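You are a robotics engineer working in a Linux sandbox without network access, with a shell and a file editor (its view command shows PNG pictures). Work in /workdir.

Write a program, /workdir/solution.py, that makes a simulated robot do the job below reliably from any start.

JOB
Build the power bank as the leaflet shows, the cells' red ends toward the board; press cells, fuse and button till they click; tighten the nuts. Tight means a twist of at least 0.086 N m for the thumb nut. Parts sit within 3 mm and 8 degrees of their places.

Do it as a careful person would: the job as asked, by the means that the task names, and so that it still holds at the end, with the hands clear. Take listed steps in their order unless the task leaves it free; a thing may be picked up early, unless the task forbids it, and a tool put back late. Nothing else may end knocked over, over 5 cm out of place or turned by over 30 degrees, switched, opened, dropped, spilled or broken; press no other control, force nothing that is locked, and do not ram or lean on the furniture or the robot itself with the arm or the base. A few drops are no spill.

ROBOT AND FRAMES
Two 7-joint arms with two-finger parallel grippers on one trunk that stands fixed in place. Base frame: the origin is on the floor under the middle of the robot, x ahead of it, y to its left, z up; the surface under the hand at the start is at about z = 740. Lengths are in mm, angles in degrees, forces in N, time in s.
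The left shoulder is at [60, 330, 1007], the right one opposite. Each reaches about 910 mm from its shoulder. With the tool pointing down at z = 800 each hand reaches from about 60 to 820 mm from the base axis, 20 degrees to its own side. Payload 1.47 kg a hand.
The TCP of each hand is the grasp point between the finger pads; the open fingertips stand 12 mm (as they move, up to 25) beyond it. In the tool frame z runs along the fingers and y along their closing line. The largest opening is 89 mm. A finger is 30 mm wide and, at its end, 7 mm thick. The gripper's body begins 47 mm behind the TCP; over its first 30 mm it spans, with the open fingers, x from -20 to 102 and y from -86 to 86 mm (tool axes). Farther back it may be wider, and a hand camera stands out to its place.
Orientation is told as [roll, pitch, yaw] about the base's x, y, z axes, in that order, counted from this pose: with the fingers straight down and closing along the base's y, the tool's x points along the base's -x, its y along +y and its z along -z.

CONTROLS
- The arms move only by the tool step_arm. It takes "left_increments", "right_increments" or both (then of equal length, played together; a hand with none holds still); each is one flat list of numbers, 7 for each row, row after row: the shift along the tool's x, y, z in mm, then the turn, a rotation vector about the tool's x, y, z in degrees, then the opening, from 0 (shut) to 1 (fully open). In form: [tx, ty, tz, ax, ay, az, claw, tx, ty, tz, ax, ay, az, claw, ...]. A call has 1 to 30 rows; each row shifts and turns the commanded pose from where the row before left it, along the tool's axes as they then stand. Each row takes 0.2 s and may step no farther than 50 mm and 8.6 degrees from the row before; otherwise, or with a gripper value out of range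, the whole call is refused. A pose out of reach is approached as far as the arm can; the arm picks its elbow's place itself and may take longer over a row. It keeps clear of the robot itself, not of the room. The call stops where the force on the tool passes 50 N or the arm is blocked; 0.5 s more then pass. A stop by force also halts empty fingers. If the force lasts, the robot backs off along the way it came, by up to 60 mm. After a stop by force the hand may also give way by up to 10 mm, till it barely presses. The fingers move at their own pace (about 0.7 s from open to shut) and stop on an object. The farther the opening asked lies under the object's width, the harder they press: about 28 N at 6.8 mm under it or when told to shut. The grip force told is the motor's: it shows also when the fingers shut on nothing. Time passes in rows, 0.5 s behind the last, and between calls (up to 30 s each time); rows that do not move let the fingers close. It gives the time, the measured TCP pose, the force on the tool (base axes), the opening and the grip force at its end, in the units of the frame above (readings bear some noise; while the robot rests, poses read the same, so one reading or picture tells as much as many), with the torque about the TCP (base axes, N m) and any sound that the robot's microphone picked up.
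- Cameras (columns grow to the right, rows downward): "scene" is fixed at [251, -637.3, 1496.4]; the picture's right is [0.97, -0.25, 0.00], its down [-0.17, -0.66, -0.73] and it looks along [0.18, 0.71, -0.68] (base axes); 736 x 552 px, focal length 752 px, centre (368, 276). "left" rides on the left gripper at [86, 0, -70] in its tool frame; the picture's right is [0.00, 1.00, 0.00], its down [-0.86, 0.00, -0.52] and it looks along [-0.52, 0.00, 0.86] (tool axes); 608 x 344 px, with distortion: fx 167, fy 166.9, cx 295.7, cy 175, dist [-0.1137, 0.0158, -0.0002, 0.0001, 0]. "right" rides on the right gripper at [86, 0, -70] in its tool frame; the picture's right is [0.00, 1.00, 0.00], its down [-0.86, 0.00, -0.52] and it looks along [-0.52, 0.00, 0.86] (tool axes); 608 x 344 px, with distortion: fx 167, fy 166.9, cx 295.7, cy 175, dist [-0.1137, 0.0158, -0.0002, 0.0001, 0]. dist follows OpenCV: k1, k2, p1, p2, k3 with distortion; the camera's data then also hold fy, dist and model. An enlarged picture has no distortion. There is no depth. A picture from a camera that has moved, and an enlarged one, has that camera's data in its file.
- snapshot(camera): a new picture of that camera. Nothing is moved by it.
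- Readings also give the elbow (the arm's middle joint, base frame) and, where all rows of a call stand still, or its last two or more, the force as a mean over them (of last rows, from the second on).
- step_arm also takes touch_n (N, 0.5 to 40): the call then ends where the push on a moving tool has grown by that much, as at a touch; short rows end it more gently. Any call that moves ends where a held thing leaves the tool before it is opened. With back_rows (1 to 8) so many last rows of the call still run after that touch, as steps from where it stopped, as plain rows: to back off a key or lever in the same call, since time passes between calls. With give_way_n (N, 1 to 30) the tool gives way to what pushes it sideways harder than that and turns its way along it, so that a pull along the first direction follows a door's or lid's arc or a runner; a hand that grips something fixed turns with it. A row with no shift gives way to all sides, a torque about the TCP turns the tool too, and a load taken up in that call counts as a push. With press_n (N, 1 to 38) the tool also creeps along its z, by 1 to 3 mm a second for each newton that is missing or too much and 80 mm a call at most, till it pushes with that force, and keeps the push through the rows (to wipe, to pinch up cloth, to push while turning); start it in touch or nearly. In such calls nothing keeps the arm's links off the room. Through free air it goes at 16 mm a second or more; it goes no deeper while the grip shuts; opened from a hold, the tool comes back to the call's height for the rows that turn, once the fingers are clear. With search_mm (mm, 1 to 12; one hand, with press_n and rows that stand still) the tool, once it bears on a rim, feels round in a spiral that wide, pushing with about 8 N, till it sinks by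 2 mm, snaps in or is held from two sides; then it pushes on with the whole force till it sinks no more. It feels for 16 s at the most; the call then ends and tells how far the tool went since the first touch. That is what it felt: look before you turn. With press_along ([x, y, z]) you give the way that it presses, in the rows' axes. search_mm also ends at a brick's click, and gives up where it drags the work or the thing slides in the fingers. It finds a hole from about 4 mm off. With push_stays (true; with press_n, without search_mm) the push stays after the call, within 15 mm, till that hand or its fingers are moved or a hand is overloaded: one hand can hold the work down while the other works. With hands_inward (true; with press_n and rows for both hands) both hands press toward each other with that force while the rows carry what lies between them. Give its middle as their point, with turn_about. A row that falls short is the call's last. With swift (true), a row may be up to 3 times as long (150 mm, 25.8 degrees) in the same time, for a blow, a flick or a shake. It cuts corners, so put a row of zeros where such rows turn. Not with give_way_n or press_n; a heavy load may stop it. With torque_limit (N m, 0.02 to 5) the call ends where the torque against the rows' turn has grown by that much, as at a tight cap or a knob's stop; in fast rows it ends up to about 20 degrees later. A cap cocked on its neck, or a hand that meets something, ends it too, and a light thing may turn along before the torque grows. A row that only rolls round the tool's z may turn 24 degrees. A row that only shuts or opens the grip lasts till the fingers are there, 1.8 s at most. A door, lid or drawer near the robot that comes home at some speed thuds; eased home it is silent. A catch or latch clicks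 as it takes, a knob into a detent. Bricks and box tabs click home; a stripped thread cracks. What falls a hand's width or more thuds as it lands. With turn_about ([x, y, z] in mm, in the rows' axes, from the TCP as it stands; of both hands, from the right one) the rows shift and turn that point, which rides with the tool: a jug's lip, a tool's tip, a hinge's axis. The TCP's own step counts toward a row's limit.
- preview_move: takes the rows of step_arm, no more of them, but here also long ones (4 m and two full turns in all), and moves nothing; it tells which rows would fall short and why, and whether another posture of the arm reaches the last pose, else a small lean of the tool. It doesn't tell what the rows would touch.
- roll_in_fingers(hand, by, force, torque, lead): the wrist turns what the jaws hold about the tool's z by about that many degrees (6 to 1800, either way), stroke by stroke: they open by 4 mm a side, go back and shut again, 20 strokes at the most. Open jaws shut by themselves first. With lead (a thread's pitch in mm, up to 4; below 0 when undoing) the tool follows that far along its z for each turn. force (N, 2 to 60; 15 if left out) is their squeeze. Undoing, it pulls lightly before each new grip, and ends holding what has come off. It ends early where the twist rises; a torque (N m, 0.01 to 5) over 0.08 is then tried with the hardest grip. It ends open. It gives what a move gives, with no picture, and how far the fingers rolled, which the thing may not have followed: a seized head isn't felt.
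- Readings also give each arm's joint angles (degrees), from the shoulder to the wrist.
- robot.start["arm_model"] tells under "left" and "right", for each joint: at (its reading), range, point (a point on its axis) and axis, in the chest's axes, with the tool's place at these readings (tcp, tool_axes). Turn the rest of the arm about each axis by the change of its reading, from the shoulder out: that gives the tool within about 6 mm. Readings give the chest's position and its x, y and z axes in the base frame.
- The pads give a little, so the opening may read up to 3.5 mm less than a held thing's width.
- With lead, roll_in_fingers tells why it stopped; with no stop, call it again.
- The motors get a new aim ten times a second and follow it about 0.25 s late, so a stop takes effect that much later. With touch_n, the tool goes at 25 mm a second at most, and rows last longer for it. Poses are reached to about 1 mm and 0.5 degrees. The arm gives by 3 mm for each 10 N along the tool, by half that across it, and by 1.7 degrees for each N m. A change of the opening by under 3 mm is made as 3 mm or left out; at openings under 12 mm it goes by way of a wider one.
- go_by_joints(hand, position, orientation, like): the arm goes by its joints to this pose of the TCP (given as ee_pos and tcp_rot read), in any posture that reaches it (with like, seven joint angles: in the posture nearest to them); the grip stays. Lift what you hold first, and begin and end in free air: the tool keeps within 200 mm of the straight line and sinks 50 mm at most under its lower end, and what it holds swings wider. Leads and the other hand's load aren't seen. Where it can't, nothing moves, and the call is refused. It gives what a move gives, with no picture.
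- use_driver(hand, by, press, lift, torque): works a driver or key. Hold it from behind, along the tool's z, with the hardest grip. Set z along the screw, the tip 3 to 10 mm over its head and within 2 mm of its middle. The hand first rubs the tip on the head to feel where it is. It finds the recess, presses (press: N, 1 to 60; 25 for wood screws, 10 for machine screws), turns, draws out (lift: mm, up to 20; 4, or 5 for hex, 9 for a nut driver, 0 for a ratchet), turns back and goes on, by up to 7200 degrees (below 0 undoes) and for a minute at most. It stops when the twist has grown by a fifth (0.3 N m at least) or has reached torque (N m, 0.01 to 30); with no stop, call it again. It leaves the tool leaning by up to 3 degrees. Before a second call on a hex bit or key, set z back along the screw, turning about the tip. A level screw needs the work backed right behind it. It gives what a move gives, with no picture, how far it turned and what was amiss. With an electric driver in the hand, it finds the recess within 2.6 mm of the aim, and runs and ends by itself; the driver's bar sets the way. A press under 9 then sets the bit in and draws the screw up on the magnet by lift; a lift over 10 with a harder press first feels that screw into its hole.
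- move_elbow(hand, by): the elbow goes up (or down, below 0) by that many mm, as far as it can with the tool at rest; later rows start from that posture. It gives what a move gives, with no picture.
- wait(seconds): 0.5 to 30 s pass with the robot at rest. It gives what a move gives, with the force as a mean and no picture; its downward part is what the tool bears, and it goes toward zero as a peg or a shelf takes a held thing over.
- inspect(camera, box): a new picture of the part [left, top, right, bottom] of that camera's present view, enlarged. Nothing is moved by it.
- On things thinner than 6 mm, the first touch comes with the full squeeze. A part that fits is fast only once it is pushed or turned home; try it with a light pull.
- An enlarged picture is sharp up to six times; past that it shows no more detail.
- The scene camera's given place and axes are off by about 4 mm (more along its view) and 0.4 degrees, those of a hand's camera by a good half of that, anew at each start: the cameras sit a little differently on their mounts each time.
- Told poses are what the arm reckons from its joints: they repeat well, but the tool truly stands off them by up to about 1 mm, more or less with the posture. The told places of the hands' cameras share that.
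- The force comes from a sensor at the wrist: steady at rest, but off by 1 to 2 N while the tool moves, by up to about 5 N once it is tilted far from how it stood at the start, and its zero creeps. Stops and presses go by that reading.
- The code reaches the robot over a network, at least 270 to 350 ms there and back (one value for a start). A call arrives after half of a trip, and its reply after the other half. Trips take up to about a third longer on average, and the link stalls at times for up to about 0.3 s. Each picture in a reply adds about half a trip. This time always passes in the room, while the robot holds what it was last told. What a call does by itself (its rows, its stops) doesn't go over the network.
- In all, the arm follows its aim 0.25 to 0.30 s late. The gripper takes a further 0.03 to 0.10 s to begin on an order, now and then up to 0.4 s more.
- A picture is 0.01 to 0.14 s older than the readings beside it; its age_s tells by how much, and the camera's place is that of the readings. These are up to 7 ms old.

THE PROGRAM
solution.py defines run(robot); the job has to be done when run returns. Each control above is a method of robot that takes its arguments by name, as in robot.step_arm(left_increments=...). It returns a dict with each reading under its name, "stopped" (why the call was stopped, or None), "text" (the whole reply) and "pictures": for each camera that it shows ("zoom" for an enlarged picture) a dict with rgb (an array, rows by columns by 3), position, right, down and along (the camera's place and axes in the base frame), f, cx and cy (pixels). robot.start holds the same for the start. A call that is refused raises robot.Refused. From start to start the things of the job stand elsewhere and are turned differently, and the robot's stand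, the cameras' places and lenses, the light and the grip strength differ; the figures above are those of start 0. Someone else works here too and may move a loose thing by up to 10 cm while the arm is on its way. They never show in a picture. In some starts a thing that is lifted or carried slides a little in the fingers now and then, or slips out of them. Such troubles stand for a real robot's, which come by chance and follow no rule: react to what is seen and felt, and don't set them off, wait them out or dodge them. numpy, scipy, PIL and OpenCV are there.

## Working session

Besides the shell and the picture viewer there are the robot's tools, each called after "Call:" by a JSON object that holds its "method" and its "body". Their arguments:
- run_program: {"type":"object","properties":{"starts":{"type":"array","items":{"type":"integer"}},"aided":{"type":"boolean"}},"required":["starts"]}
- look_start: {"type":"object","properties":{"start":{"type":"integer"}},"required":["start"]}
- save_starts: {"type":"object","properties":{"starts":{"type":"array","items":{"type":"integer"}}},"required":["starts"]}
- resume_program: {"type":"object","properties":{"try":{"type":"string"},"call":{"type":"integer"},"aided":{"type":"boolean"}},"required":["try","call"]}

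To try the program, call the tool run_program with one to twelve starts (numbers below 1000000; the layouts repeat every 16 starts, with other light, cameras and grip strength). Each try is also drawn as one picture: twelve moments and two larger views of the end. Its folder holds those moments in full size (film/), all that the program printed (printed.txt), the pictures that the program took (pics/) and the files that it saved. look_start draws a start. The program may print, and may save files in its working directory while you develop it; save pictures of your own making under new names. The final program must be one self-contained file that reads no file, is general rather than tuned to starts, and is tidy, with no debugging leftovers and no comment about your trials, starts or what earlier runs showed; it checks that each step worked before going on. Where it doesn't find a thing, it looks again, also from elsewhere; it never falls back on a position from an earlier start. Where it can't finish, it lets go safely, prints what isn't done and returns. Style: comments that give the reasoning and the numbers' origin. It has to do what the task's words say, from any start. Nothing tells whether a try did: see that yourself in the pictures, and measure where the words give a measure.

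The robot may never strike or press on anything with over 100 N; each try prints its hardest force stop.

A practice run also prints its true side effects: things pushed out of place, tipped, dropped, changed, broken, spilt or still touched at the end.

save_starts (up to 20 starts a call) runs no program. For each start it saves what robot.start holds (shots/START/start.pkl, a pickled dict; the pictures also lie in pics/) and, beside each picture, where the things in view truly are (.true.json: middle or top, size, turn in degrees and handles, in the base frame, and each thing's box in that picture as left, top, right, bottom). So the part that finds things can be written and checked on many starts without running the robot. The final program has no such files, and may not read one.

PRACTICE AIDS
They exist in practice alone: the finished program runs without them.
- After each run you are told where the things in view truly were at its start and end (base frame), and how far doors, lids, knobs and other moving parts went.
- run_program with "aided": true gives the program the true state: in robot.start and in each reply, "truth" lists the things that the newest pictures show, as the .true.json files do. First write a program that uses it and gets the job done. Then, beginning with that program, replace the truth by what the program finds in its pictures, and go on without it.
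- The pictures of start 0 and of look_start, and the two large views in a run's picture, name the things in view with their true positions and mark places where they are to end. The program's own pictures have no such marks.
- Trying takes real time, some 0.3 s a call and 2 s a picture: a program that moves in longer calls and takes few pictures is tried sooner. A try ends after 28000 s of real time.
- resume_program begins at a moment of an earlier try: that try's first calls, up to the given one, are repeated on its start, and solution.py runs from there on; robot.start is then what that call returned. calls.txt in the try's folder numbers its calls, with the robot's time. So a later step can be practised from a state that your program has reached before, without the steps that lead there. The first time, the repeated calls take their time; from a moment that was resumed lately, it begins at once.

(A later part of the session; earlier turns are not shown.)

```bash
cd /workdir && cat sol/04_arm.py sol/06_bench.py
```

```text
# ---------------------------------------------------------------- arms and their cameras

OPEN = 88.7
WRIST = 247            # from the TCP back to the wrist, by the arm's model
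NEAREST, FARTHEST = 275, 704  # the wrist's range from the shoulder, a little within what the arm can do
SHY = 215              # how far it stays from the other arm's pedestal
CARRY_Z = TABLE_Z + 60  # nothing of the kit stands higher than 53 mm


def between(start, goal, step):
    """Poses along the straight way, at most this far and 8 degrees apart."""
    way = np.concatenate([goal[:3, 3] - start[:3, 3], rotation_vector(goal[:3, :3] @ start[:3, :3].T)])
    count = int(np.ceil(max(np.linalg.norm(way[:3]) / step, np.linalg.norm(way[3:]) / 8, 1e-6)))
    return [nudged(start, way * (i + 1) / count) for i in range(count)]


def backed(T, distance):
    """The tool drawn back along its fingers."""
    return T @ at(z=-distance)


def raised(T, distance):
    return at(z=distance) @ T


class Eye:
    """A hand's camera."""

    def __init__(self, arm):
        self.arm, self.lens = arm, arm.robot.start["pictures"][arm.hand]
        self.correction, self.table_colour, self.pairs = np.eye(4), None, []
        self.compare(self.lens)

    def compare(self, picture):
        """The tool's reading has an offset and a jitter that its camera's told place lacks. Least squares
        over all pairs of the two give that offset and the camera's mount. Gives the tool's pose by the camera."""
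        arm, told = self.arm, camera_pose(picture)
        self.pairs.append((arm.reading, told))
        slopes = np.vstack([np.hstack([tool[:3, :3], -np.eye(3, 2)]) for tool, _ in self.pairs] + [0.5 * np.eye(2, 5, 3)])
        gaps = np.concatenate([(camera - tool)[:3, 3] for tool, camera in self.pairs] + [np.zeros(2)])
        place, arm.offset = np.split(np.append(np.linalg.lstsq(slopes, gaps, rcond=None)[0], 0), 2)
        axes = Rotation.from_matrix([tool[:3, :3].T @ camera[:3, :3] for tool, camera in self.pairs]).mean()
        self.mount = pose(place, axes.as_matrix())
        return told @ inverse(self.mount)

    def look(self, points):
        """An enlarged view that holds these points."""
        arm, lens = self.arm, self.lens
        q = carry(inverse(arm.tool @ self.mount), points)
        flat = q[:, :2] / np.maximum(q[:, 2:], 20)
        square = np.minimum((flat ** 2).sum(1, keepdims=True), 4)
        uv = [lens["cx"], lens["cy"]] + lens["f"] * flat * (1 + lens["dist"][0] * square + lens["dist"][1] * square ** 2)
        size = np.array(lens["rgb"].shape[1::-1], float)
        low, high = np.clip(uv.min(0), 0, size), np.clip(uv.max(0), 0, size)
        half = size * np.clip(((high - low) / size).max(), 1 / 6, 1) / 2  # sharp up to six times
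        middle = np.clip((low + high) / 2, half, size - half)
        box = [float(v) for v in (*(middle - half), *(middle + half))]
        picture = arm.robot.inspect(camera=arm.hand, box=box)["pictures"]["zoom"]
        return View(picture, self, self.compare(picture), arm.opening)


@dataclass
class Held:
    model: Model
    pose: np.ndarray  # in the tool's frame


class Arm:
    """One arm. Each has its own idea of the case's and the table's place, as its told poses are off by a millimetre."""

    def __init__(self, robot, hand):
        self.robot, self.hand, self.side = robot, hand, 1 if hand == "left" else -1
        self.shoulder = np.array([60.0, 330.0 * self.side, 1007.0])
        self.clicked = False  # stays set till the next part is put in
        self.offset = np.zeros(3)
        self.read(robot.start)
        self.aim, self.asked = self.tool, OPEN  # the commanded pose and opening
        self.eye, self.held, self.case = Eye(self), None, None
        self.table_z, self.parked = TABLE_Z, False

    def read(self, reply):
        axes = Rotation.from_euler("xyz", reply[self.hand + "_tcp_rot"], degrees=True).as_matrix() @ DOWN
        self.reading = pose(reply[self.hand + "_ee_pos"], axes)
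        self.tool = at(*-self.offset) @ self.reading
        self.opening, self.joints = reply[self.hand + "_gripper_width"], reply[self.hand + "_joint angles"]
        self.clicked |= any(sound in reply["text"].partition("heard")[2] for sound in ("snap", "click"))

    def wrist(self, T):
        return T[:3, 3] - WRIST * T[:3, 2] - self.shoulder

    def roll(self, T):
        """The last joint's angle at this pose, with the elbow straight up."""
        return wrap(self.side * (tool_yaw(T) - bearing(self.wrist(T))) - 180)

    def shortfall(self, T):
        """The level shift that would bring the wrist within its range."""
        wrist = self.wrist(T)
        flat, farthest = wrist[:2], np.sqrt(max(FARTHEST ** 2 - wrist[2] ** 2, 0))
        allowed = unit(flat) * np.clip(np.linalg.norm(flat), NEAREST, farthest)
        beside = allowed + [0, 2 * self.shoulder[1]]
        return np.append(allowed + unit(beside) * max(0.0, SHY - np.linalg.norm(beside)) - flat, 0).round(1)

    def strain(self, T):
        """How awkward the pose is: about 0 to 1, or infinite where the arm should not go."""
        roll, reach = abs(self.roll(T)), np.linalg.norm(self.wrist(T))
        # Near the last joint's limit of 175 degrees the elbow swings out to spare it: far, unless the arm is stretched.
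        if roll > (172 if reach > 600 else 150) or self.shortfall(T).any() or T[1, 3] * self.side < -330:
            return np.inf
        return (roll / 200) ** 2 + (roll > 150) + ((reach - 480) / 400) ** 2

    def follow(self, path, **options):
        """Moves through these poses. Tells whether a touch (touch_n) ended the move."""
        self.parked = False
        for first in range(0, len(path), 30):
            poses, rows = [self.aim] + path[first:first + 30], []
            for step in (inverse(a) @ b for a, b in zip(poses, poses[1:])):
                rows += [float(v) for v in (*step[:3, 3], *rotation_vector(step[:3, :3]), self.asked / OPEN)]
            reply = self.robot.step_arm(**{self.hand + "_increments": rows}, **options)
            self.read(reply)
            why, self.aim = reply["stopped"], self.tool
            if why and "as much as was asked" in why:
                return True
            if self.held and self.opening < 1:
                raise Dropped(carry(self.tool, self.held.pose[:3, 3]))
            if why and "search_mm" not in options:
                raise Setback(f"the {self.hand} arm stopped: {why}")
            miss = self.tool[:3, 3] - poses[-1][:3, 3]
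            if "press_n" not in options and np.linalg.norm(miss) > 12:
                raise Setback(f"the {self.hand} arm fell short")
            if "press_n" not in options and np.linalg.norm(miss) < 2.5:
                # The reading has its jitter and the commanded pose its drift: the truth lies between.
                self.aim = nudged(poses[-1], np.append(miss, rotation_vector(self.tool[:3, :3] @ poses[-1][:3, :3].T)) / 2)
        return False

    def move(self, goal, step=40):
        self.follow(between(self.aim, goal, step))

    def feel(self, goal, near):
        """Goes toward goal along the fingers, slowly over the last `near` mm; gives how much of the way was left."""
        # The arm runs on for a third of a second after a touch, and each millimetre adds 3 N.
        turn_in = backed(goal, near)
        path = between(self.aim, turn_in, 5) if self.left(goal) > near + 0.5 else [backed(goal, self.left(goal) - 0.5)]
        touched = self.follow(path + between(path[-1], goal, 1.2), touch_n=3)
        return self.left(goal) if touched else 0.0

    def left(self, goal):
        return float((goal[:3, 3] - self.tool[:3, 3]) @ goal[:3, 2])

    def press(self, force, path=None, **options):
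        """Pushes along the fingers. The loaded arm bends away from its shoulder, so the push is aimed a little back."""
        way = self.aim[:3, 2] - 0.12 * unit(self.wrist(self.aim) * [1, 1, 0]) * (path is None)
        self.follow(path or [self.aim] * 2, press_n=force, press_along=(self.aim[:3, :3].T @ unit(way)).tolist(), **options)

    def grip(self, opening):
        self.asked = min(opening, OPEN)
        if opening:
            self.held = None
        self.follow([self.aim])

    def lowest(self, T):
        """The height of the fingertips, or of what they hold, with the tool at T."""
        points = [(x, 0, fingertip(0)) for x in (-15, 15)]
        if self.held:
            points += list(carry(self.held.pose, self.held.model.corners))
        return carry(T, points)[:, 2].min()

    def above(self, T, z=CARRY_Z):
        return raised(T, max(0.0, z - self.lowest(T)))

    def rise(self):
        if self.lowest(self.aim) < CARRY_Z - 5:
            self.move(self.above(self.aim), 25)

    def glide(self, goal):
        """Goes to goal in an arc, turning the way that the last joint has room for, and comes to rest."""
        start = self.aim
        swing = wrap(tool_yaw(goal) - tool_yaw(start))
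        room = bearing(self.wrist(goal)) - bearing(self.wrist(start)) + self.side * (self.roll(goal) - self.joints[6])
        swing += 360 * round((room - swing) / 360)
        lean = rotation_vector(start[:3, :3].T @ turn(z=-swing) @ goal[:3, :3])
        shift = goal[:3, 3] - start[:3, 3]
        count = np.ceil(max(np.linalg.norm(shift * [1, 1, 2]) / 40, (abs(swing) + np.linalg.norm(lean)) / 8, 1))
        keep_out = min(300, *(np.hypot(*self.wrist(T)[:2]) for T in (start, goal)))
        path = []
        for t in np.arange(1, count + 1) / count:
            high = t * t if shift[2] < 0 else t * (2 - t)  # stay high for as long as possible
            T = pose(start[:3, 3] + shift * [t, t, high], turn(z=swing * t) @ start[:3, :3] @ turn(*lean * t))
            wrist = self.wrist(T)[:2]
            T[:2, 3] += unit(wrist) * max(0.0, keep_out - np.linalg.norm(wrist))
            path += between(path[-1] if path else start, T, 48)
        self.follow(path + [goal])

    def untwist(self):
        """While the upper arm stands upright, the first and third joints are in line and drift against each other,
        which costs reach. In that same posture they can be set back without the hand straying far."""
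        self.glide(tool_at(460, self.shoulder[1], 980, 180))
        with suppress(self.robot.Refused):
            self.read(self.robot.go_by_joints(hand=self.hand, position=self.aim[:3, 3].tolist(),
                                              orientation=[0, 0, 180], like=[0, 0, 0, 115, 0, 65, 0]))
            self.aim = self.tool

    def travel(self, goal, opening=None):
        """Goes to goal over everything on the bench."""
        self.rise()
        self.asked = self.asked if opening is None else min(opening, OPEN)
        if abs(self.joints[2]) > 55 and span(goal[:3, 3], self.aim[:3, 3]) > 30:
            self.untwist()
        self.glide(goal)

    def park(self):
        """Beside the robot and high up, out of the other arm's way."""
        if not self.parked:
            self.travel(tool_at(300, 500 * self.side, 1000, 180 + 35 * self.side))
            self.parked = True


# ---------------------------------------------------------------- the bench

def square(middle, half):
    return np.array(middle) + [(x, y, 0) for x in (-half, half) for y in (-half, half)]


class Bench:
    """What views from high up tell: the table's edges, the leaflet's foot, free places and likely parts."""
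    LOW, HIGH = (160, -400), (860, 400)  # all that the arms reach in front of the robot

    def __init__(self, views):
        self.views, self.leads = views, {}
        self.plan = plan = Plan(views, self.LOW, self.HIGH, TABLE_Z, 2)
        table = cv2.medianBlur((plan.layer("table") > 0.5).astype(np.uint8), 3)
        self.room = cv2.distanceTransform(table, cv2.DIST_L2, 3) * plan.step
        count, labels, stats, _ = cv2.connectedComponentsWithStats((self.room > 6).astype(np.uint8))
        if count < 2:
            raise Stuck("the table is not in view")
        areas = stats[1:, cv2.CC_STAT_AREA]
        wide = np.isin(labels, 1 + np.flatnonzero(areas > 0.1 * areas.max())).astype(np.uint8)
        self.top = cv2.fillConvexPoly(np.zeros(table.shape, np.float32), cv2.convexHull(cv2.findNonZero(wide)), 1)
        self.last_x = self.LOW[0] + plan.step * (len(table) - table[::-1].argmax(0))  # where the table is last seen

    def case_guess(self):
        """The case is the long grey thing on a wooden jig."""
        pattern = [Patch("grey", 1, 216, 50), Patch("grey", -1, 224, 56, border=8), Patch("wood", 0.5, 224, 56, border=6)]
        found = Plan(self.views, self.LOW, self.HIGH, TABLE_Z + 20, 3).match(pattern, 0.9, 250)
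        return at(*found[0][1][:2], TABLE_Z, found[0][2] - 90) if found else None

    def leaflet_foot(self, case):
        ys = self.LOW[1] + self.plan.step * np.arange(len(self.last_x))
        return np.percentile(self.last_x[np.abs(ys - case[1, 3]) < 200], 10)

    def on_table(self, points):
        return self.plan.read(self.top, points) > 0.5

    def leads_for(self, kind):
        """Where such parts seem to lie. The list is kept, so that a lead is followed only once."""
        if kind.name not in self.leads:
            found = []
            for _, T, _ in sightings(kind, self.views, self.LOW, self.HIGH, TABLE_Z, 2, 0.45):
                if self.on_table(square(T[:3, 3], 8)).any() and all(span(T[:3, 3], p) > 15 for p in found):
                    found.append(T[:3, 3])
            if kind.model is PLATE:  # they share their colour with the circuit board
                found.sort(key=lambda p: any(span(p, board) < 38 for board in self.leads_for(BOARDS)[:1]))
            self.leads[kind.name] = found
        return self.leads[kind.name]


class Relief:
    """How high things stand round a part, told from their colours in a view from above."""
    HEIGHTS = {"table": 0, "wood": 7.2, "black": 8, "brass": 12, "orange": 12, "red": 20, "blue": 20, "clear": 20, "green": 28}
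    UNKNOWN = 40

    def __init__(self, view, kind, T, bench, table_z, built):
        self.plan = plan = Plan([view], T[:2, 3] - 90, T[:2, 3] + 90, table_z, 1)
        shares = np.array([plan.layer(t) for t in self.HEIGHTS] + [np.full(plan.known.shape, 0.4)])
        heights = np.array([*self.HEIGHTS.values(), self.UNKNOWN], np.float32)[shares.argmax(0)]
        places = np.stack(np.meshgrid(*(np.arange(n) + low for n, low in zip(heights.shape, plan.low)), indexing="ij"), -1)
        heights[~bench.on_table(places) | ~plan.known] = 0
        itself = cv2.dilate(silhouette(kind.model, T, view).astype(np.uint8), np.ones((5, 5), np.uint8))
        heights[sample(itself, plan.pixels[0]) > 0] = 0
        heights = cv2.morphologyEx(heights, cv2.MORPH_OPEN, np.ones((3, 3), np.uint8))  # blended colours along edges
        broad = cv2.morphologyEx(heights, cv2.MORPH_OPEN, np.ones((9, 9), np.uint8))
        heights[(heights == self.UNKNOWN) & (broad < self.UNKNOWN)] = 12  # screw heads and highlights
        # The power bank is known better from its models than from its colours.
        solids = [carry(P, np.vstack([s.corners(s.bottom), s.corners(s.top)])) for model, P in built for s in model.solids]
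        for corners in sorted(solids, key=lambda c: c[:, 2].max()):
            hull = cv2.convexHull(np.round((corners[:, :2] - plan.low)[:, ::-1] * 16).astype(np.int32))
            cv2.fillConvexPoly(heights, hull, float(corners[:, 2].max() - table_z), shift=4)
        self.heights = heights + table_z
        self.distances = cv2.distanceTransform(((heights < 1) & bench.on_table(places)).astype(np.uint8), cv2.DIST_L2, 3)

    def room(self, point):
        """How far the nearest thing is from this place."""
        return float(self.plan.read(self.distances, point[None])[0])

    def overlap(self, points):
        """How many of these points lie under the surface of something."""
        rows, columns = np.clip(np.round(points[:, :2] - self.plan.low).astype(int), 0, len(self.heights) - 2).T
        heights = self.heights[rows, columns]
        return int(((heights > points[:, 2]) & (heights > self.plan.z + 1)).sum())


@cache
def finger_soles(width, opening, margin):
    """Points, 1.5 mm apart, on the undersides of the fingers and on the way that they close along."""
    points, inner = [], width / 2 + 1
    for rise, thickness in ((0, 7.5), (4, 9.5), (8, 12), (13, 16), (30, 40)):
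        outer = opening / 2 + thickness + margin
        ys = np.linspace(inner, outer, int((outer - inner) / 1.5) + 2)
        points += [(x, side * y, fingertip(width) - rise)
                   for x in np.linspace(-15 - margin, 15 + margin, 21) for y in ys for side in (-1, 1)]
        inner = outer
    return np.array(points)
```

```bash
cd /workdir && cat sol/05_kit.py; cat sol/01_head.py
```

```text
# ---------------------------------------------------------------- the kit and the leaflet

@dataclass
class Rest:
    """A way in which a part can lie: the axis that is up, the one along its length, and its size from above."""
    up: np.ndarray
    along: np.ndarray
    length: float
    width: float
    round: bool = False
    ground: str = "table"  # what it most likely lies on

    def axes(self, yaw):
        return turn(z=yaw) @ frame(self.along, self.up).T


@dataclass
class Grip:
    """A way to hold a part: to seat it, to turn it upright by way of the other hand, or just to shift it."""
    use: str
    up: np.ndarray      # the part's axis that points at the hand
    across: np.ndarray  # the one along which the fingers close
    width: float
    middles: tuple      # where the fingers' middle may lie along across x up, the best first
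    tips: tuple         # where their tips may lie along up, the best first
    then: "Grip" = None  # how the other hand takes over a part that is turned
    aside: float = 0.0  # where the middle of the width lies along across
    cost: float = 0.0   # for being less sure than others

    def holds(self):
        """The tool's poses in the part's frame, each with a cost."""
        side = np.cross(self.across, self.up)
        for middle in self.middles:
            for rank, tip in enumerate(self.tips):
                place = middle * side + (tip + fingertip(self.width)) * self.up + self.aside * self.across
                for x in (side, -side):
                    if self.then is None or x @ self.then.up < 0:  # the other hand comes from the side without a camera
                        cost = self.cost + (abs(middle) - abs(self.middles[0])) / 20 + rank * 0.3
                        yield pose(place, frame(x, -self.up)), cost


@dataclass(eq=False)
class Kind:
    name: str
    model: Model
    tint: str
    rests: list
    grips: list
    turns: int          # how many turns about z leave it the same
    slack: float        # a part that stops higher than this over its seat has missed its guides
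    forces: tuple = ()  # pushes to try, one after the other, till it clicks
    axis: np.ndarray = None  # if it is round about one
    stand: float = 0.0       # how high over the table its stand holds it upright

    def shown(self, T):
        """The model of what can be seen of it when it is left to itself at T."""
        return SLOTTED_PLATE if self.model is PLATE and T[2, 2] > 0.9 else self.model

    def symmetries(self):
        return [at(yaw=360 * i / self.turns) for i in range(self.turns)]

    def upright(self, T):
        """A lying round part looks the same however it is rolled: the roll that its rests and grips reckon with."""
        if self.axis is None or abs(T[2, :3] @ self.axis) > 0.7:
            return T
        along = T[:3, :3] @ self.axis
        return pose(T[:3, 3], frame(along, UP - along[2] * along) @ frame(self.axis, X if self.axis[2] else UP).T)

    def level(self, T):
        """The nearest pose in which it lies flat."""
        T = self.upright(T)
        up = T[:3, np.abs(T[2, :3]).argmax()]
        return pose(T[:3, 3], swivel(up * np.sign(up[2]), UP) @ T[:3, :3])

    def foot(self, T):
        return carry(T, self.model.corners)[:, 2].min()


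def swivel(a, b):
    """The least rotation that takes direction a to b."""
    normal = np.cross(a, b)
    return turn(*unit(normal) * np.degrees(np.arctan2(np.linalg.norm(normal), a @ b)))


def both_ways(*distances):
    return (0, *distances, *(-d for d in distances))


def plate_kind(tip):
    seat = Grip("seat", UP, Y, 3.1, (0,), (tip,))
    return Kind("contact plate", PLATE, "green", [Rest(UP, X, 49, 5, ground="wood"), Rest(Y, X, 49, 24)],
                [seat, Grip("turn", Y, X, 49, (-11,), (-0.8,), seat), Grip("shift", Y, X, 49, both_ways(10, 20), (-0.8,)),
                 Grip("shift", Y, UP, 24, both_ways(10, 20, 30), (-0.8,))], 2, 3.0, stand=3.0)


# A finger is 30 mm wide. To be turned, a part is held so that it sticks out beside the fingers
# by 5 to 9 mm, and the other hand takes it 1.5 mm less deep than that. A round part that has
# fallen upside down is turned twice: first onto its side, then upright.
PLATES = plate_kind(5.5)
END_PLATE = plate_kind(8.5)  # the fingers don't fit between the case's corner posts, so they stay over its rim
CELLS = Kind("cell", CELL, "blue", [Rest(UP, X, 60, 18)],
             [Grip("seat", UP, Y, CELL_D, both_ways(6, 12), (-2.8, -1.4)),
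              Grip("shift", UP, Y, CELL_D, (18, -18, 26, -26), (-2.8, -1.4)),
              Grip("shift", UP, X, 64.8, both_ways(10), (-3, 0))], 1, 4.0, (14, 22, 30, 36), X)
CLAMPS = Kind("cell clamp", CLAMP, "grey", [Rest(UP, X, 49, 14)],
              [Grip("seat", UP, Y, 14, both_ways(5), (-2.2,)),
               Grip("shift", UP, Y, 14, both_ways(12, 20, 28), (-2.2, 0)),
               Grip("shift", UP, X, 49, both_ways(8, 15), (-2.2, 0))], 2, 2.5)
BOARDS = Kind("circuit board", BOARD, "green", [Rest(UP, X, 46, 46)],
              [Grip("seat", UP, X, 16, (4,), (5.5,)),  # by the switch, clear of the fuse's holder
               Grip("shift", UP, X, 16, (12, 18), (5.5,)), Grip("shift", UP, Y, 30, both_ways(8, 14), (5.5,), aside=7),
               Grip("shift", UP, X, 21.7, (-24, -28), (5.5,), aside=1)], 1, 2.0)
FUSE_SEAT = Grip("seat", UP, X, 19, (11,), (0.5,))  # the fingers stand aside, clear of the case's wall
FUSES = Kind("fuse", FUSE, "orange", [Rest(Y, X, 19, 11)],
             [FUSE_SEAT, Grip("turn", Y, X, 19, (-16,), (-1.8,), FUSE_SEAT),
              Grip("shift", Y, X, 19, both_ways(8, 14), (-1.8,)), Grip("shift", Y, X, 19, both_ways(8, 14), (0,), cost=2),
              # Askew by more than this, the pads meet its blades and flick it away.
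              *(Grip("shift", Y, turn(y=angle) @ X, 20.7, both_ways(8), (-1.8,), cost=1.2) for angle in (-15, 15))],
             2, 8.0, (22, 28, 34))
CAP_SEAT = Grip("seat", UP, Y, 13, (0,), (1,))
CAPS = Kind("button cap", CAP, "red", [Rest(X, UP, 16, 13), Rest(UP, X, 13, 13, True)],
            [CAP_SEAT, Grip("shift", UP, Y, 13, both_ways(6, 11), (1,)),
             Grip("turn", X, Y, 13, (15.5,), (-4, -2), CAP_SEAT), Grip("shift", X, Y, 13, both_ways(8, 15), (-4, -2)),
             Grip("shift", X, UP, 16, both_ways(8, 14), (-4, 1)),
             Grip("turn", -UP, Y, 13, (13.5,), (-4, 0), Grip("shift", X, UP, 16, (0,), (2.8,))),
             Grip("shift", -UP, Y, 13, both_ways(6), (-4, 1))], 24, 2.8, (10, 16, 24), UP)
COVERS = Kind("cover", COVER, "clear", [Rest(UP, X, 224, 56)],
              [Grip("seat", UP, Y, 56, both_ways(15, 30), (-1.5,))], 1, 2.5, stand=14.0)
NUTS = Kind("thumb nut", NUT, "brass", [Rest(UP, X, 16, 16, True), Rest(X, UP, 11, 16)],
            [Grip("seat", UP, Y, 15.8, (0,), (-2.5, 0)), Grip("shift", UP, Y, 15.8, (6, -6, 11, -11), (-2.5, 2)),
             Grip("turn", X, Y, 15.8, (14.8,), (-4.5, -2), Grip("shift", UP, Y, 15.8, (0,), (1.6,))),
             Grip("shift", X, Y, 15.8, both_ways(8, 14), (-4.5, -2)), Grip("shift", X, UP, 11, both_ways(8, 14), (-4.5, 0)),
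             Grip("turn", -UP, Y, 15.8, (13.5,), (-4,), Grip("shift", X, UP, 11, (0,), (2.8,))),
             Grip("shift", -UP, Y, 15.8, both_ways(6), (-4, -1))], 24, 5.2, axis=UP)  # its thread starts 4 mm over its seat

BOARD_SEAT = at(0, BOARD_Y, BOARD_Z + 1, -90)
# The fuse's holder lies outside of the pegs that bear the board. So under a push the board tips about the line
# along two pegs' shoulders (this frame's y axis), till a corner meets the floor.
BOARD_HINGE, BOARD_TIP = at(11.6, -76.2, BOARD_Z, -25.9), 11
COVER_TOP = RIM + 5
STUD = Model([rod(0, 0, 4, (COVER_TOP - 3, STUD_TOP), "brass", rounding=(0, 1))], 0.5)


@dataclass(eq=False)
class Step:
    kind: Kind
    seat: np.ndarray        # the part's pose in the case
    lowest_tip: float = 0.0  # where the fingers must let it drop, how far down they may go
    widest: float = np.inf   # how far from the case's middle line the fingers may stand without meeting its wall
    inset: float = 0.0       # how far toward the case's -x the shut fingers push on it, to clear the wall


# The leaflet's order. It leaves free whether the fuse or the cap comes first.
STEPS = [*(Step(PLATES, at(0, y, FLOOR + 12)) for y in PLATE_Y[:2]),
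         Step(END_PLATE, at(0, PLATE_Y[2], FLOOR + 12), RIM + 0.3),
         *(Step(CELLS, at(x, y, FLOOR + CELL_D / 2, -90), RIM + 0.5) for y in BAY_Y for x in BAY_X),
         *(Step(CLAMPS, at(0, y, CELL_TOP + 3.7)) for y in BAY_Y),
         Step(BOARDS, BOARD_SEAT),
         Step(FUSES, BOARD_SEAT @ at(0.8, 16.8, 8.8 + 5.2), widest=12, inset=3),
         Step(CAPS, BOARD_SEAT @ at(0, 0, 13 + 8)),
         Step(COVERS, at(0, 0, RIM + 2.5, -90)),
         *(Step(NUTS, at(x, y, COVER_TOP + 5.5)) for x, y in STUDS)]


# ---------------------------------------------------------------- finding and measuring parts

def sightings(kind, views, low, high, table_z, step, least):
    """Places that look like such a part from above, best first: (score, pose, rest)."""
    found = []
    for rest in kind.rests:
        heights = kind.model.corners @ rest.up
        plan = Plan(views, low, high, table_z + 0.75 * np.ptp(heights), step, kind.tint)
        pattern = blot(kind.tint, rest.ground, rest.length, rest.width, rest.round)
        for score, point, yaw in plan.match(pattern, least, max(12, rest.length / 2)):
            found.append((score, pose((*point[:2], table_z - heights.min()), rest.axes(yaw)), rest))
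    return sorted(found, key=lambda f: -f[0])


def on_sight_line(T, view, rises):
    return [pose(view.slide(T[:3, 3], T[2, 3] + rise), T[:3, :3]) for rise in rises]


def recognise(kind, T, rest, views):
    """Fits a sighting in the first of the views, trying each way round and each height that it might lie at."""
    model, options, views = kind.shown(T), [], [view.bare() for view in views]
    spin = 0 if rest.round else 12 if rest.length < 100 else 3
    along = frame(T[:3, :3] @ rest.along, UP)
    # The plan tells the direction of a long part only, and never which end is which.
    for yaw in [0] if rest.round else range(0, 360, 180 if rest.length > 1.6 * rest.width else 90 if rest.length > 20 else 30):
        guess = pose(T[:3, 3], turn(z=yaw) @ T[:3, :3])
        for reach, step, width, some in ((6, 1.5, 1.5, views[:1]), (3, 1, 1.0, views[:1]), (2, 0.7, 0.8, views)):
            guess, _ = search(model, around(guess, (reach + rest.length / 25, reach, 0, 0, 0, spin * reach / 6),
                                            (step, step, 1, 1, 1, max(spin, 1) * step / 6), along), some, width)
            rises = np.arange(0, 52, 1.5) + T[2, 3] - guess[2, 3]
            guess, score = search(model, on_sight_line(guess, views[0], rises), views, width)
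        options.append((score, guess))
    return max(options, key=lambda o: o[0])[1]


def measure(kind, T, views, table_z):
    """Fits a part that lies near T, flat or leaning on something, in views from several places."""
    model = kind.shown(T)
    tilts = [0 if abs(T[2, i]) > 0.7 or (kind.axis is not None and kind.axis[i]) else 27 for i in range(3)]
    leaning, _ = search(model, around(T, (0, 0, 0, *tilts), (1, 1, 1, 4.5, 4.5, 4.5), T[:3, :3]), views, 1.2)
    leaning, _ = search(model, around(leaning, (2, 2, 3, *np.sign(tilts) * 3), (1, 1, 1, 3, 3, 3), T[:3, :3]), views, 0.8)
    leaning = refine(model, leaning, views, (2, 2, 2, 4, 4, 4))
    flat = refine(model, kind.level(T), views, (2, 2, 2, 0.1, 0.1, 4))
    fits = [(leaning.match - 0.08, leaning), (flat.match, flat)]
    # Most likely it lies on the table, whose height was felt, or on its stand.
    sink = kind.foot(flat.pose) - table_z - (kind.stand if T[2, 2] > 0.9 else 0)
    if abs(sink) < 10:
        lying, = on_sight_line(flat.pose, views[0], [-sink])
        lying, _ = search(model, around(lying, (1.5, 1.5, 0, 0, 0, 0), (0.5,) * 6), views, 0.6)
        lying = refine(model, lying, views, (2, 2, 0.25, 0.1, 0.1, 4))
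        fits.append((lying.match + 0.1, lying))
    fit = max(fits, key=lambda f: f[0])[1]
    way_round = {CAPS: hole_down, NUTS: collar_down, COVERS: hole_ahead}.get(kind)
    fit.pose = kind.upright(way_round(fit.pose, views) if way_round else fit.pose)
    return fit


def parts_near(kind, point, views, table_z):
    """Fits of what looks like such a part in any of the views, the likeliest and nearest first."""
    reach, step = (130, 2) if kind is COVERS else (85, 1)
    found = [(score - span(T[:3, 3], point) / 100, T, rest, view) for view in views
             for score, T, rest in sightings(kind, [view], point[:2] - reach, point[:2] + reach, table_z, step, 0.35)[:6]]
    found.sort(key=lambda f: -f[0])
    for _ in range(4):
        same = [span(f[1][:3, 3], found[0][1][:3, 3]) < 10 for f in found]
        rivals = {id(rest): (T, rest, view) for (_, T, rest, view), near in zip(found[::-1], same[::-1]) if near}
        found = [f for f, near in zip(found, same) if not near]
        fits = [measure(kind, recognise(kind, T, rest, sorted(views, key=lambda v: v is not view)), views, table_z)
                for T, rest, view in rivals.values()]
        if fits:
            yield max(fits, key=lambda fit: fit.match)


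def near_seat(kind, seat, views, table_z):
    """The fit of a part that may stand in this seat, though not yet home."""
    half = kind.slack / 2
    T, _ = search(kind.shown(seat), around(raised(seat, half), (2, 2, half + 1, 0, 0, 0), (0.7,) * 6), views, 0.8)
    return measure(kind, T, views, table_z)


def hole_down(T, views):
    """The cap's pose with its hole at -z. Only that dark spot tells its ends apart."""
    facing = [T[:3, 2] @ unit(view.camera[:3, 3] - T[:3, 3]) for view in views]
    best = np.abs(facing).argmax()
    end, view = np.sign(facing[best]), views[best]
    if abs(facing[best]) < 0.25:
        return T
    spot, face = (np.median(sample(view.rgb[..., 0], view.project(carry(T, rod(0, 0, d, (0, 0)).corners(8 * end)))))
                  for d in (2, 8))
    note("cap end", facing, spot, face)  # dev
    return T if (spot < 0.8 * face) == (end < 0) else T @ pose(axes=turn(x=180))


def collar_down(T, views):
    """A standing nut's pose with its collar at -z. Upside down, the collar's flank shows as a dark arc on its face."""
    if abs(T[2, 2]) < 0.7:
        return T
    upright, over = sorted((T, T @ pose(axes=turn(x=180))), key=lambda P: -P[2, 2])
    view = min(views, key=lambda v: unit(v.camera[:3, 3] - T[:3, 3])[2])  # the most slanting one
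    angles = np.radians(bearing(view.camera[:3, 3] - T[:3, 3]) + np.arange(-50, 51, 5))
    arc = T[:3, 3] + 5 * np.column_stack([np.cos(angles), np.sin(angles), 0 * angles])
    light = np.array([sample(view.rgb[..., 0], view.project(arc + z * UP)).mean() for z in np.arange(3, 8.6, 0.5)])
    dip = min(light[i] / min(light[:i].max(), light[i + 1:].max()) for i in range(1, len(light) - 1))
    note("collar", dip)  # dev
    return over if dip < 0.8 else upright


def hole_ahead(T, views):
    """The cover's pose with the button's hole at +x: there its tint is missing in every view."""
    def tinted(P):
        ring = carry(P, rod(-BOARD_Y, 0, 8, (0, 0)).corners(0))
        return max(sample(view.tint("clear"), view.project(ring)).mean() for view in views)
    return min((T, T @ at(yaw=180)), key=tinted)


def spill(kind, T, views, tint):
    """How much of this colour lies just outside of the part's outline, on each of its sides."""
    outlines = [Outline(kind.shown(T), T, view) for view in views]
    sides = np.concatenate([o.sides for o in outlines])
    outside = np.concatenate([sample(o.view.tint(tint), o.uv + 2 * o.scale * o.normal) for o in outlines])
    return [outside[sides == side].mean() for side in range(6) if (sides == side).sum() >= 5] or [1.0]


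def over_case(case, point, margin=0):
    return bool((np.abs(carry(inverse(case), point)[:2]) < np.add((28, 112), margin)).all())


def genuine(kind, fit, views, table_z, built):
    """Whether a fit is the loose part itself, and not a piece of something else of its colour."""
    T = fit.pose
    if fit.match < 0.35 or colour_share(kind, T, views) < 0.4:
        return False
    if any(model.contains(carry(inverse(P) @ T, kind.model.points * 0.7)).mean() > 0.12 for model, P in built):
        return False
    if over_case(built[0][1], T[:3, 3], 10):  # all else that is there is known, but may share the part's colour
        return fit.match > 0.45 and kind.foot(T) > table_z + JIG_TOP - 2
    if max(spill(kind, T, views, kind.tint)) > 0.5:
        return False
    if kind is CLAMPS:  # the bars of the cover's stand look alike through the cover
        return min(spill(kind, T, views, "clear")) < 0.5 or kind.foot(T) > table_z + COVERS.stand
    if kind.model is PLATE and fit.match < 0.65:  # a piece of the circuit board looks like a plate
        board = next(parts_near(BOARDS, T[:3, 3], views, table_z), None)
        return board is None or board.match < 0.35 or span(board.pose[:3, 3], T[:3, 3]) > 30
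    return True


def colour_share(kind, T, views):
    """How much of the part's outline is filled with its colour, in the view with the least glare."""
    masks = [silhouette(kind.model, T, view) for view in views]
    return max(float(view.tint(kind.tint)[mask].sum()) / max(mask.sum(), 1) for view, mask in zip(views, masks))


"""Build the power bank of the leaflet with two arms and their hand cameras.

Loose parts are found by colour in a top-down map, then measured by fitting a
small solid model to their edges in two close pictures. Before a part goes in,
one picture from just above measures both the case (it has play in its jig) and
the part in the fingers. Every step is felt and looked at afterwards, and a part
that was moved, has slid or has fallen is found and taken again.

Lengths are in mm, angles in degrees, forces in N. A pose is a 4 x 4 matrix.
"""
from contextlib import suppress
from copy import copy
from dataclasses import dataclass, field, replace
from functools import cache
from itertools import product

import cv2
import numpy as np
from scipy.spatial.transform import Rotation

TABLE_Z = 740.0  # from the task; refined by touch before anything is gripped
X, Y, UP = np.eye(3)


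class Setback(Exception):
    """A step did not work out; the part is to be looked for and taken again."""


class Dropped(Setback):
    """The part left the fingers at this place."""

    def __init__(self, place):
        super().__init__("it slipped out of the fingers")
        self.place = place


class Stuck(Exception):
    """The job cannot be carried on."""


# ---------------------------------------------------------------- geometry

def pose(position=(0, 0, 0), axes=np.eye(3)):
    T = np.eye(4)
    T[:3, :3], T[:3, 3] = axes, position
    return T


def turn(x=0.0, y=0.0, z=0.0):
    """The rotation with this rotation vector."""
    return Rotation.from_rotvec([x, y, z], degrees=True).as_matrix()


def rotation_vector(axes):
    return Rotation.from_matrix(axes).as_rotvec(degrees=True)


def at(x=0.0, y=0.0, z=0.0, yaw=0.0):
    return pose((x, y, z), turn(z=yaw))


def inverse(T):
    return pose(-T[:3, :3].T @ T[:3, 3], T[:3, :3].T)


def carry(T, points):
    return np.asarray(points, float) @ T[:3, :3].T + T[:3, 3]


def unit(v):
    v = np.asarray(v, float)
    return v / (np.linalg.norm(v, axis=-1, keepdims=True) + 1e-12)


def bearing(v):
    return np.degrees(np.arctan2(v[1], v[0]))


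def wrap(angle):
    return (angle + 180) % 360 - 180


def span(a, b):
    """Distance in the plane of the table."""
    return float(np.hypot(a[0] - b[0], a[1] - b[1]))


def frame(x, z):
    x, z = unit(x), unit(z)
    return np.stack([x, np.cross(z, x), z], 1)


DOWN = np.diag([-1.0, 1.0, -1.0])  # the tool's axes at roll, pitch and yaw 0


def tool_at(x, y, z, yaw):
    return pose((x, y, z), turn(z=yaw) @ DOWN)


def tool_yaw(T):
    return bearing(-T[:2, 0])


def nudged(T, step, axes=np.eye(3)):
    """T shifted by step[:3] and turned about its own origin by step[3:], along the given axes."""
    return pose(T[:3, 3] + axes @ step[:3], turn(*(axes @ step[3:])) @ T[:3, :3])
```

```bash
cd /workdir && cat lg.sh pl.sh; ls runs | tail -15; grep -n "stopped" runs/033*27*/printed.txt runs/033*31*/printed.txt | head
```

```text
#!/bin/bash
# lg.sh run[:start] from_step to_step
d=$(python3 -c "from show import rdir; print(rdir('$1'))")
awk -v a="${2:--1}" -v b="${3:-99}" 'BEGIN{s=-1} /^==== step/{s=$3} s>=a && s<=b' $d/log.txt | grep -v "look left\|look right" | sed -E "s/ \| (left|right) joints allow[^|]*//; s/(left|right) joints allow[^|]*//; s/\{'touch_n': 3\}/T3/; s/, / /g" | cut -c1-${W:-230}
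W=${W:-170} ./lg.sh $1 ${2:-0} ${3:-20} | awk '/@ plan/{p=$0;next} /@ (spot|measure)/{if($0!=last){print}; last=$0; next} /^#/{ if(p){print p;p=""}; if($0~/TOUCH|heard|stopped|press_n/ || prevT) print; prevT=($0~/ T3 /); next} {print}' | sed 's/ | stopped in row [0-9]* ([a-z]* hand)//; s/.press_along.: \[[^]]*\]//; s/J3 -\?[0-9]* J7 -\?[0-9]*//' | cut -c1-${W:-170}
031_start42
032_start0
032_start1
033_start26
033_start27
033_start28
033_start29
033_start31
033_start32
033_start33
033_start34
033_start36
033_start37
033_start38
033_start39
runs/033_start27/printed.txt:3:contact plate: the left arm stopped: stopped in row 1 (left hand): the force on the tool passed its limit at 50 N (the readings are from after the stop); the commanded pose is now the measured one
runs/033_start31/printed.txt:2:contact plate: the left arm stopped: stopped in row 1 (left hand): the force on the tool passed its limit at 50 N (the readings are from after the stop); the commanded pose is now the measured one
```

```bash
cd /workdir && cat devpart.py; cat x33.py; cat build.py
```

```text
# ================================================================ DEV ONLY
import pickle as _pk, os as _os, time as _time, types as _ty
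_D = _ty.SimpleNamespace(log=None, n=0, k=0, t=0, calls=[], cpu=_time.process_time())
np.set_printoptions(precision=2, suppress=True, linewidth=200)
def six(T): return np.concatenate([T[:3, 3], rotation_vector(T[:3, :3])])
def _say(*a):
    if _D.log is None: _D.log = open('log.txt', 'w')
    print(*[round(float(x), 2) if isinstance(x, (float, np.floating)) else x for x in a], file=_D.log, flush=True)
def note(*a, view=None, fits=(), relief=None):
    tag = ''
    if relief is not None and relief[1].cost > 1.5:
        R, g = relief; _D.k += 1; tag = f'[d{_D.k:03d}]'
        a_ = (255 * (sample(R.plan.views[0].rgb, R.plan.pixels[0]) / 255.) ** .65).astype(np.uint8)
        b_ = cv2.applyColorMap(np.clip((R.heights - R.plan.z) * 6, 0, 255).astype(np.uint8), cv2.COLORMAP_VIRIDIS)[..., ::-1].copy()
        for p in carry(g.tool, finger_soles(g.grip.width, g.opening, 0)):
            r, c = np.round(p[:2] - R.plan.low).astype(int)
            if 0 <= r < len(b_) and 0 <= c < len(b_):
                if R.heights[r, c] > max(p[2], R.plan.z + 1): b_[r, c] = (255, 0, 0)
                elif p[2] < R.plan.z + 25 and p[2] < g.tool[2, 3] - 18: b_[r, c] = (255, 255, 255)
        im = cv2.resize(np.hstack([a_[::-1, ::-1], b_[::-1, ::-1]]), (608, 304), interpolation=cv2.INTER_NEAREST)
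        cv2.putText(im, f'{_D.k} {a[0]} #{_D.n}', (3, 14), 0, .5, (255, 255, 0)); cv2.imwrite(f'd{_D.k:03d}.jpg', im[..., ::-1])
    if view is not None:
        _D.k += 1; tag = f'[d{_D.k:03d}]'
        im = (255 * (view.rgb / 255.) ** .65).astype(np.uint8)
        for m, T in fits:
            o = Outline(m, T, view)
            if len(o.points):
                g, w = o.weighed_gaps(0.4)
                for uv, ww in zip(np.round(o.uv).astype(int), w):
                    if 0 <= uv[1] < im.shape[0] and 0 <= uv[0] < im.shape[1]: im[uv[1], uv[0]] = (0, 255, 0) if ww > .4 else (255, 0, 255)
        cv2.putText(im, f'{_D.k} {a[0]} #{_D.n}', (3, 14), 0, .5, (255, 255, 0))
        cv2.imwrite(f'd{_D.k:03d}.jpg', im[..., ::-1], [cv2.IMWRITE_JPEG_QUALITY, 93, cv2.IMWRITE_JPEG_SAMPLING_FACTOR, cv2.IMWRITE_JPEG_SAMPLING_FACTOR_444])
    _say('  @', *a, tag)
class Recorder:
    def __init__(s, robot):
        s._r, s.start, s.Refused = robot, robot.start, robot.Refused
        global RESUME
        if robot.start['time'] > 1:
            RESUME = min(RESUMES, key=lambda r: np.abs(np.array(r[3]) - [robot.start['right_ee_pos'], robot.start['left_ee_pos']]).sum() + abs(r[2] - robot.start['time']) / 10)
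            _prepare(); _D.t = robot.start['time']
        _D.n = RESUME[1] if RESUME else 0
        s._f = open('replies.pkl', 'wb'); s._dump(robot.start)
    def _dump(s, r):
        r = dict(r); r['pictures'] = {k: {a: (b if a != 'rgb' else b.shape) for a, b in p.items()} for k, p in r.get('pictures', {}).items()}
        _pk.dump(r, s._f); s._f.flush()
    def __getattr__(s, name):
        def call(**kw):
            r = getattr(s._r, name)(**kw); _D.n += 1; s._dump(r); _D.t = r.get('time', _D.t); _D.last = r
            if _D.t > T_MAX and not getattr(_D, 'over', 0): _D.over = 1; raise Stuck('dev: time')
            if name == 'inspect': _say(f'#{_D.n} look {kw["camera"]}'); return r
            h = kw.get('hand') or ('left' if 'left_increments' in kw else 'right')
            extra = [l for l in r['text'].split('\n') if not l.startswith(('left_', 'right_', 'time', 'chest', 'stops so'))]
            extra = ' | '.join(extra).replace("the force on the tool changed by as much as was asked; the commanded pose now lies on the row's line, as far along as the tool got", 'TOUCH')
            opts = {k: v for k, v in kw.items() if not k.endswith('increments') and k != 'hand'}
            j = r[h + '_joint angles']
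            _say(f'#{_D.n} t{_D.t} {h[0]} {name if name != "step_arm" else len(kw[h + "_increments"]) // 7}', opts or '', r[h + '_ee_pos'], r[h + '_tcp_rot'], 'F', r[h + '_force'], 'w', r[h + '_gripper_width'], f'J3 {j[2]:.0f} J7 {j[6]:.0f}', extra[:400])
            return r
        return call
def checkpoint(job):
    _say(f'==== step {len(job.done)} {STEPS[len(job.done)].kind.name} call {_D.n} t{_D.t} cpu {_time.process_time() - _D.cpu:.0f}')
    st = dict(done=len(job.done), surveys=job.surveys, leaflet_x=job.leaflet_x, call=_D.n, leads=job.bench.leads, arms=[
        dict(aim=a.aim, asked=a.asked, case=a.case, table_z=a.table_z, parked=a.parked, mount=a.eye.mount, pairs=a.eye.pairs, offset=a.offset, correction=a.eye.correction,
             table_colour=a.eye.table_colour, lens=a.eye.lens if not job.done else None) for a in job.arms],
        views=[(cv2.imencode('.png', v.rgb.astype(np.uint8))[1], v.f, v.centre, v.told, v.tool, v.eye.arm.hand) for v in job.bench.views] if getattr(_D, 'bench', None) is not job.bench else None)
    if not hasattr(_D, 'bench'):
        for d, a in zip(st['arms'], job.arms): d['lens'] = a.eye.lens
    _D.bench = job.bench
    with open('state.pkl', 'ab') as f: _pk.dump(st, f)
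    if len(job.done) == STOP_AT: raise Stuck('dev stop')
_states = []
def _prepare():
    with open(RESUME[0] + '/state.pkl', 'rb') as _f:
        while not _states or _states[-1]['call'] < RESUME[1]: _states.append(_pk.load(_f))
    def _init(s, arm):
        i = int(arm.hand == 'left'); d = _states[-1]['arms'][i]
        s.arm, s.lens, s.mount, s.correction, s.table_colour = arm, _states[0]['arms'][i]['lens'], d['mount'], d['correction'], d['table_colour']
        s.pairs, arm.offset = d['pairs'], d['offset']
    Eye.__init__ = _init
def restore(job):
    if not RESUME: return
    st = _states[-1]
    for a, d in zip(job.arms, st['arms']):
        for k in ('aim', 'asked', 'case', 'table_z', 'parked'): setattr(a, k, d[k])
    job.done, job.surveys, job.leaflet_x = STEPS[:st['done']], st['surveys'], st['leaflet_x']
    views = []
    for png, f, c, told, tool, hand in [s['views'] for s in _states if s['views']][-1]:
        p = dict(rgb=cv2.imdecode(png, 1), f=f, cx=c[0] + .5, cy=c[1] + .5, position=told[:3, 3], right=told[:3, 0], down=told[:3, 1], along=told[:3, 2])
        views.append(View(p, job.arms[hand == 'left'].eye, tool, OPEN))
    job.bench = Bench(views); job.bench.leads = st['leads']; job.find_kit = lambda: None
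def dev_setback():
    _D.sb = getattr(_D, 'sb', 0) + 1
    if _D.sb > MAX_SB: raise Stuck('dev: too many setbacks')
if ONLY: STEPS[:] = [STEPS[i] for i in ONLY]
def _variant(n):
    for k in range(100):
        try: _os.mkdir(f'/tmp/variant_{RUN_ID}_{k}'); return k % n
        except FileExistsError: pass
_take = Job.take
def _t(self, kind, grasp):
    _take(self, kind, grasp)
    seen = _D.__dict__.setdefault('dropped', set())
    if kind.name in seen or kind is BOARDS: return
    seen.add(kind.name); arm = grasp.arm
    rng = np.random.default_rng(int(abs(arm.robot.start['left_ee_pos'][1]) * 10) + len(seen))
    for _ in range(200):
        side = rng.choice([-1, 1]); place = carry(arm.case, (side * (54 if kind is FUSES else 60), rng.uniform(-70, 70), 0))
        T = at(*place[:2], arm.aim[2, 3], rng.uniform(0, 360)) @ pose(axes=arm.aim[:3, :3])
        T = at(*(place - carry(T, arm.held.pose[:3, 3]))[:2]) @ T
        if self.strain(arm, T) < 1: break
    self.go(arm, arm.above(T)); arm.move(raised(arm.aim, -14)); arm.grip(45); _say('INJECTED DROP', kind.name, place)
    raise Dropped(place)
Job.take = _t
"""build.py final | dev [stop=N] [resume=runs/x:step]"""
import sys,glob,re,pickle,os
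src=''.join(open(f).read() for f in sorted(glob.glob('/workdir/sol/0*.py')))
opt=dict(a.split('=',1) for a in sys.argv[2:])
if sys.argv[1]=='final':
    src=''.join(l for l in src.splitlines(True) if not l.rstrip().endswith('# dev'))
else:
    res=[]
    for item in opt.get('resume','').split(',') if 'resume' in opt else []:
        d,k=item.split(':'); f=open(d+'/state.pkl','rb')
        while True:
            st=pickle.load(f)
            if st['done']==int(k): break
        m=[re.search(r'call (\d+) t([\d.]+)',l) for l in open(d+'/log.txt') if l.startswith(f'==== step {k} ')][0]
        res.append((os.path.abspath(d),st['call'],float(m[2]),[a['aim'][:3,3].tolist() for a in st['arms']])); print('resume',d,'call',st['call'])
    src+=f"\nRESUMES={res!r}\nRESUME=None\nSTOP_AT={opt.get('stop')}\nMAX_SB={opt.get('sb',99)}\nT_MAX={opt.get('tmax',2400)}\nONLY=[{opt.get('only','')}]\nRUN_ID={int(__import__('time').time())}\n"+open('/workdir/devpart.py').read()
    if 'extra' in opt: src+='\n'+open(opt['extra']).read()
compile(src,'solution.py','exec'); open('/workdir/solution.py','w').write(src)
```

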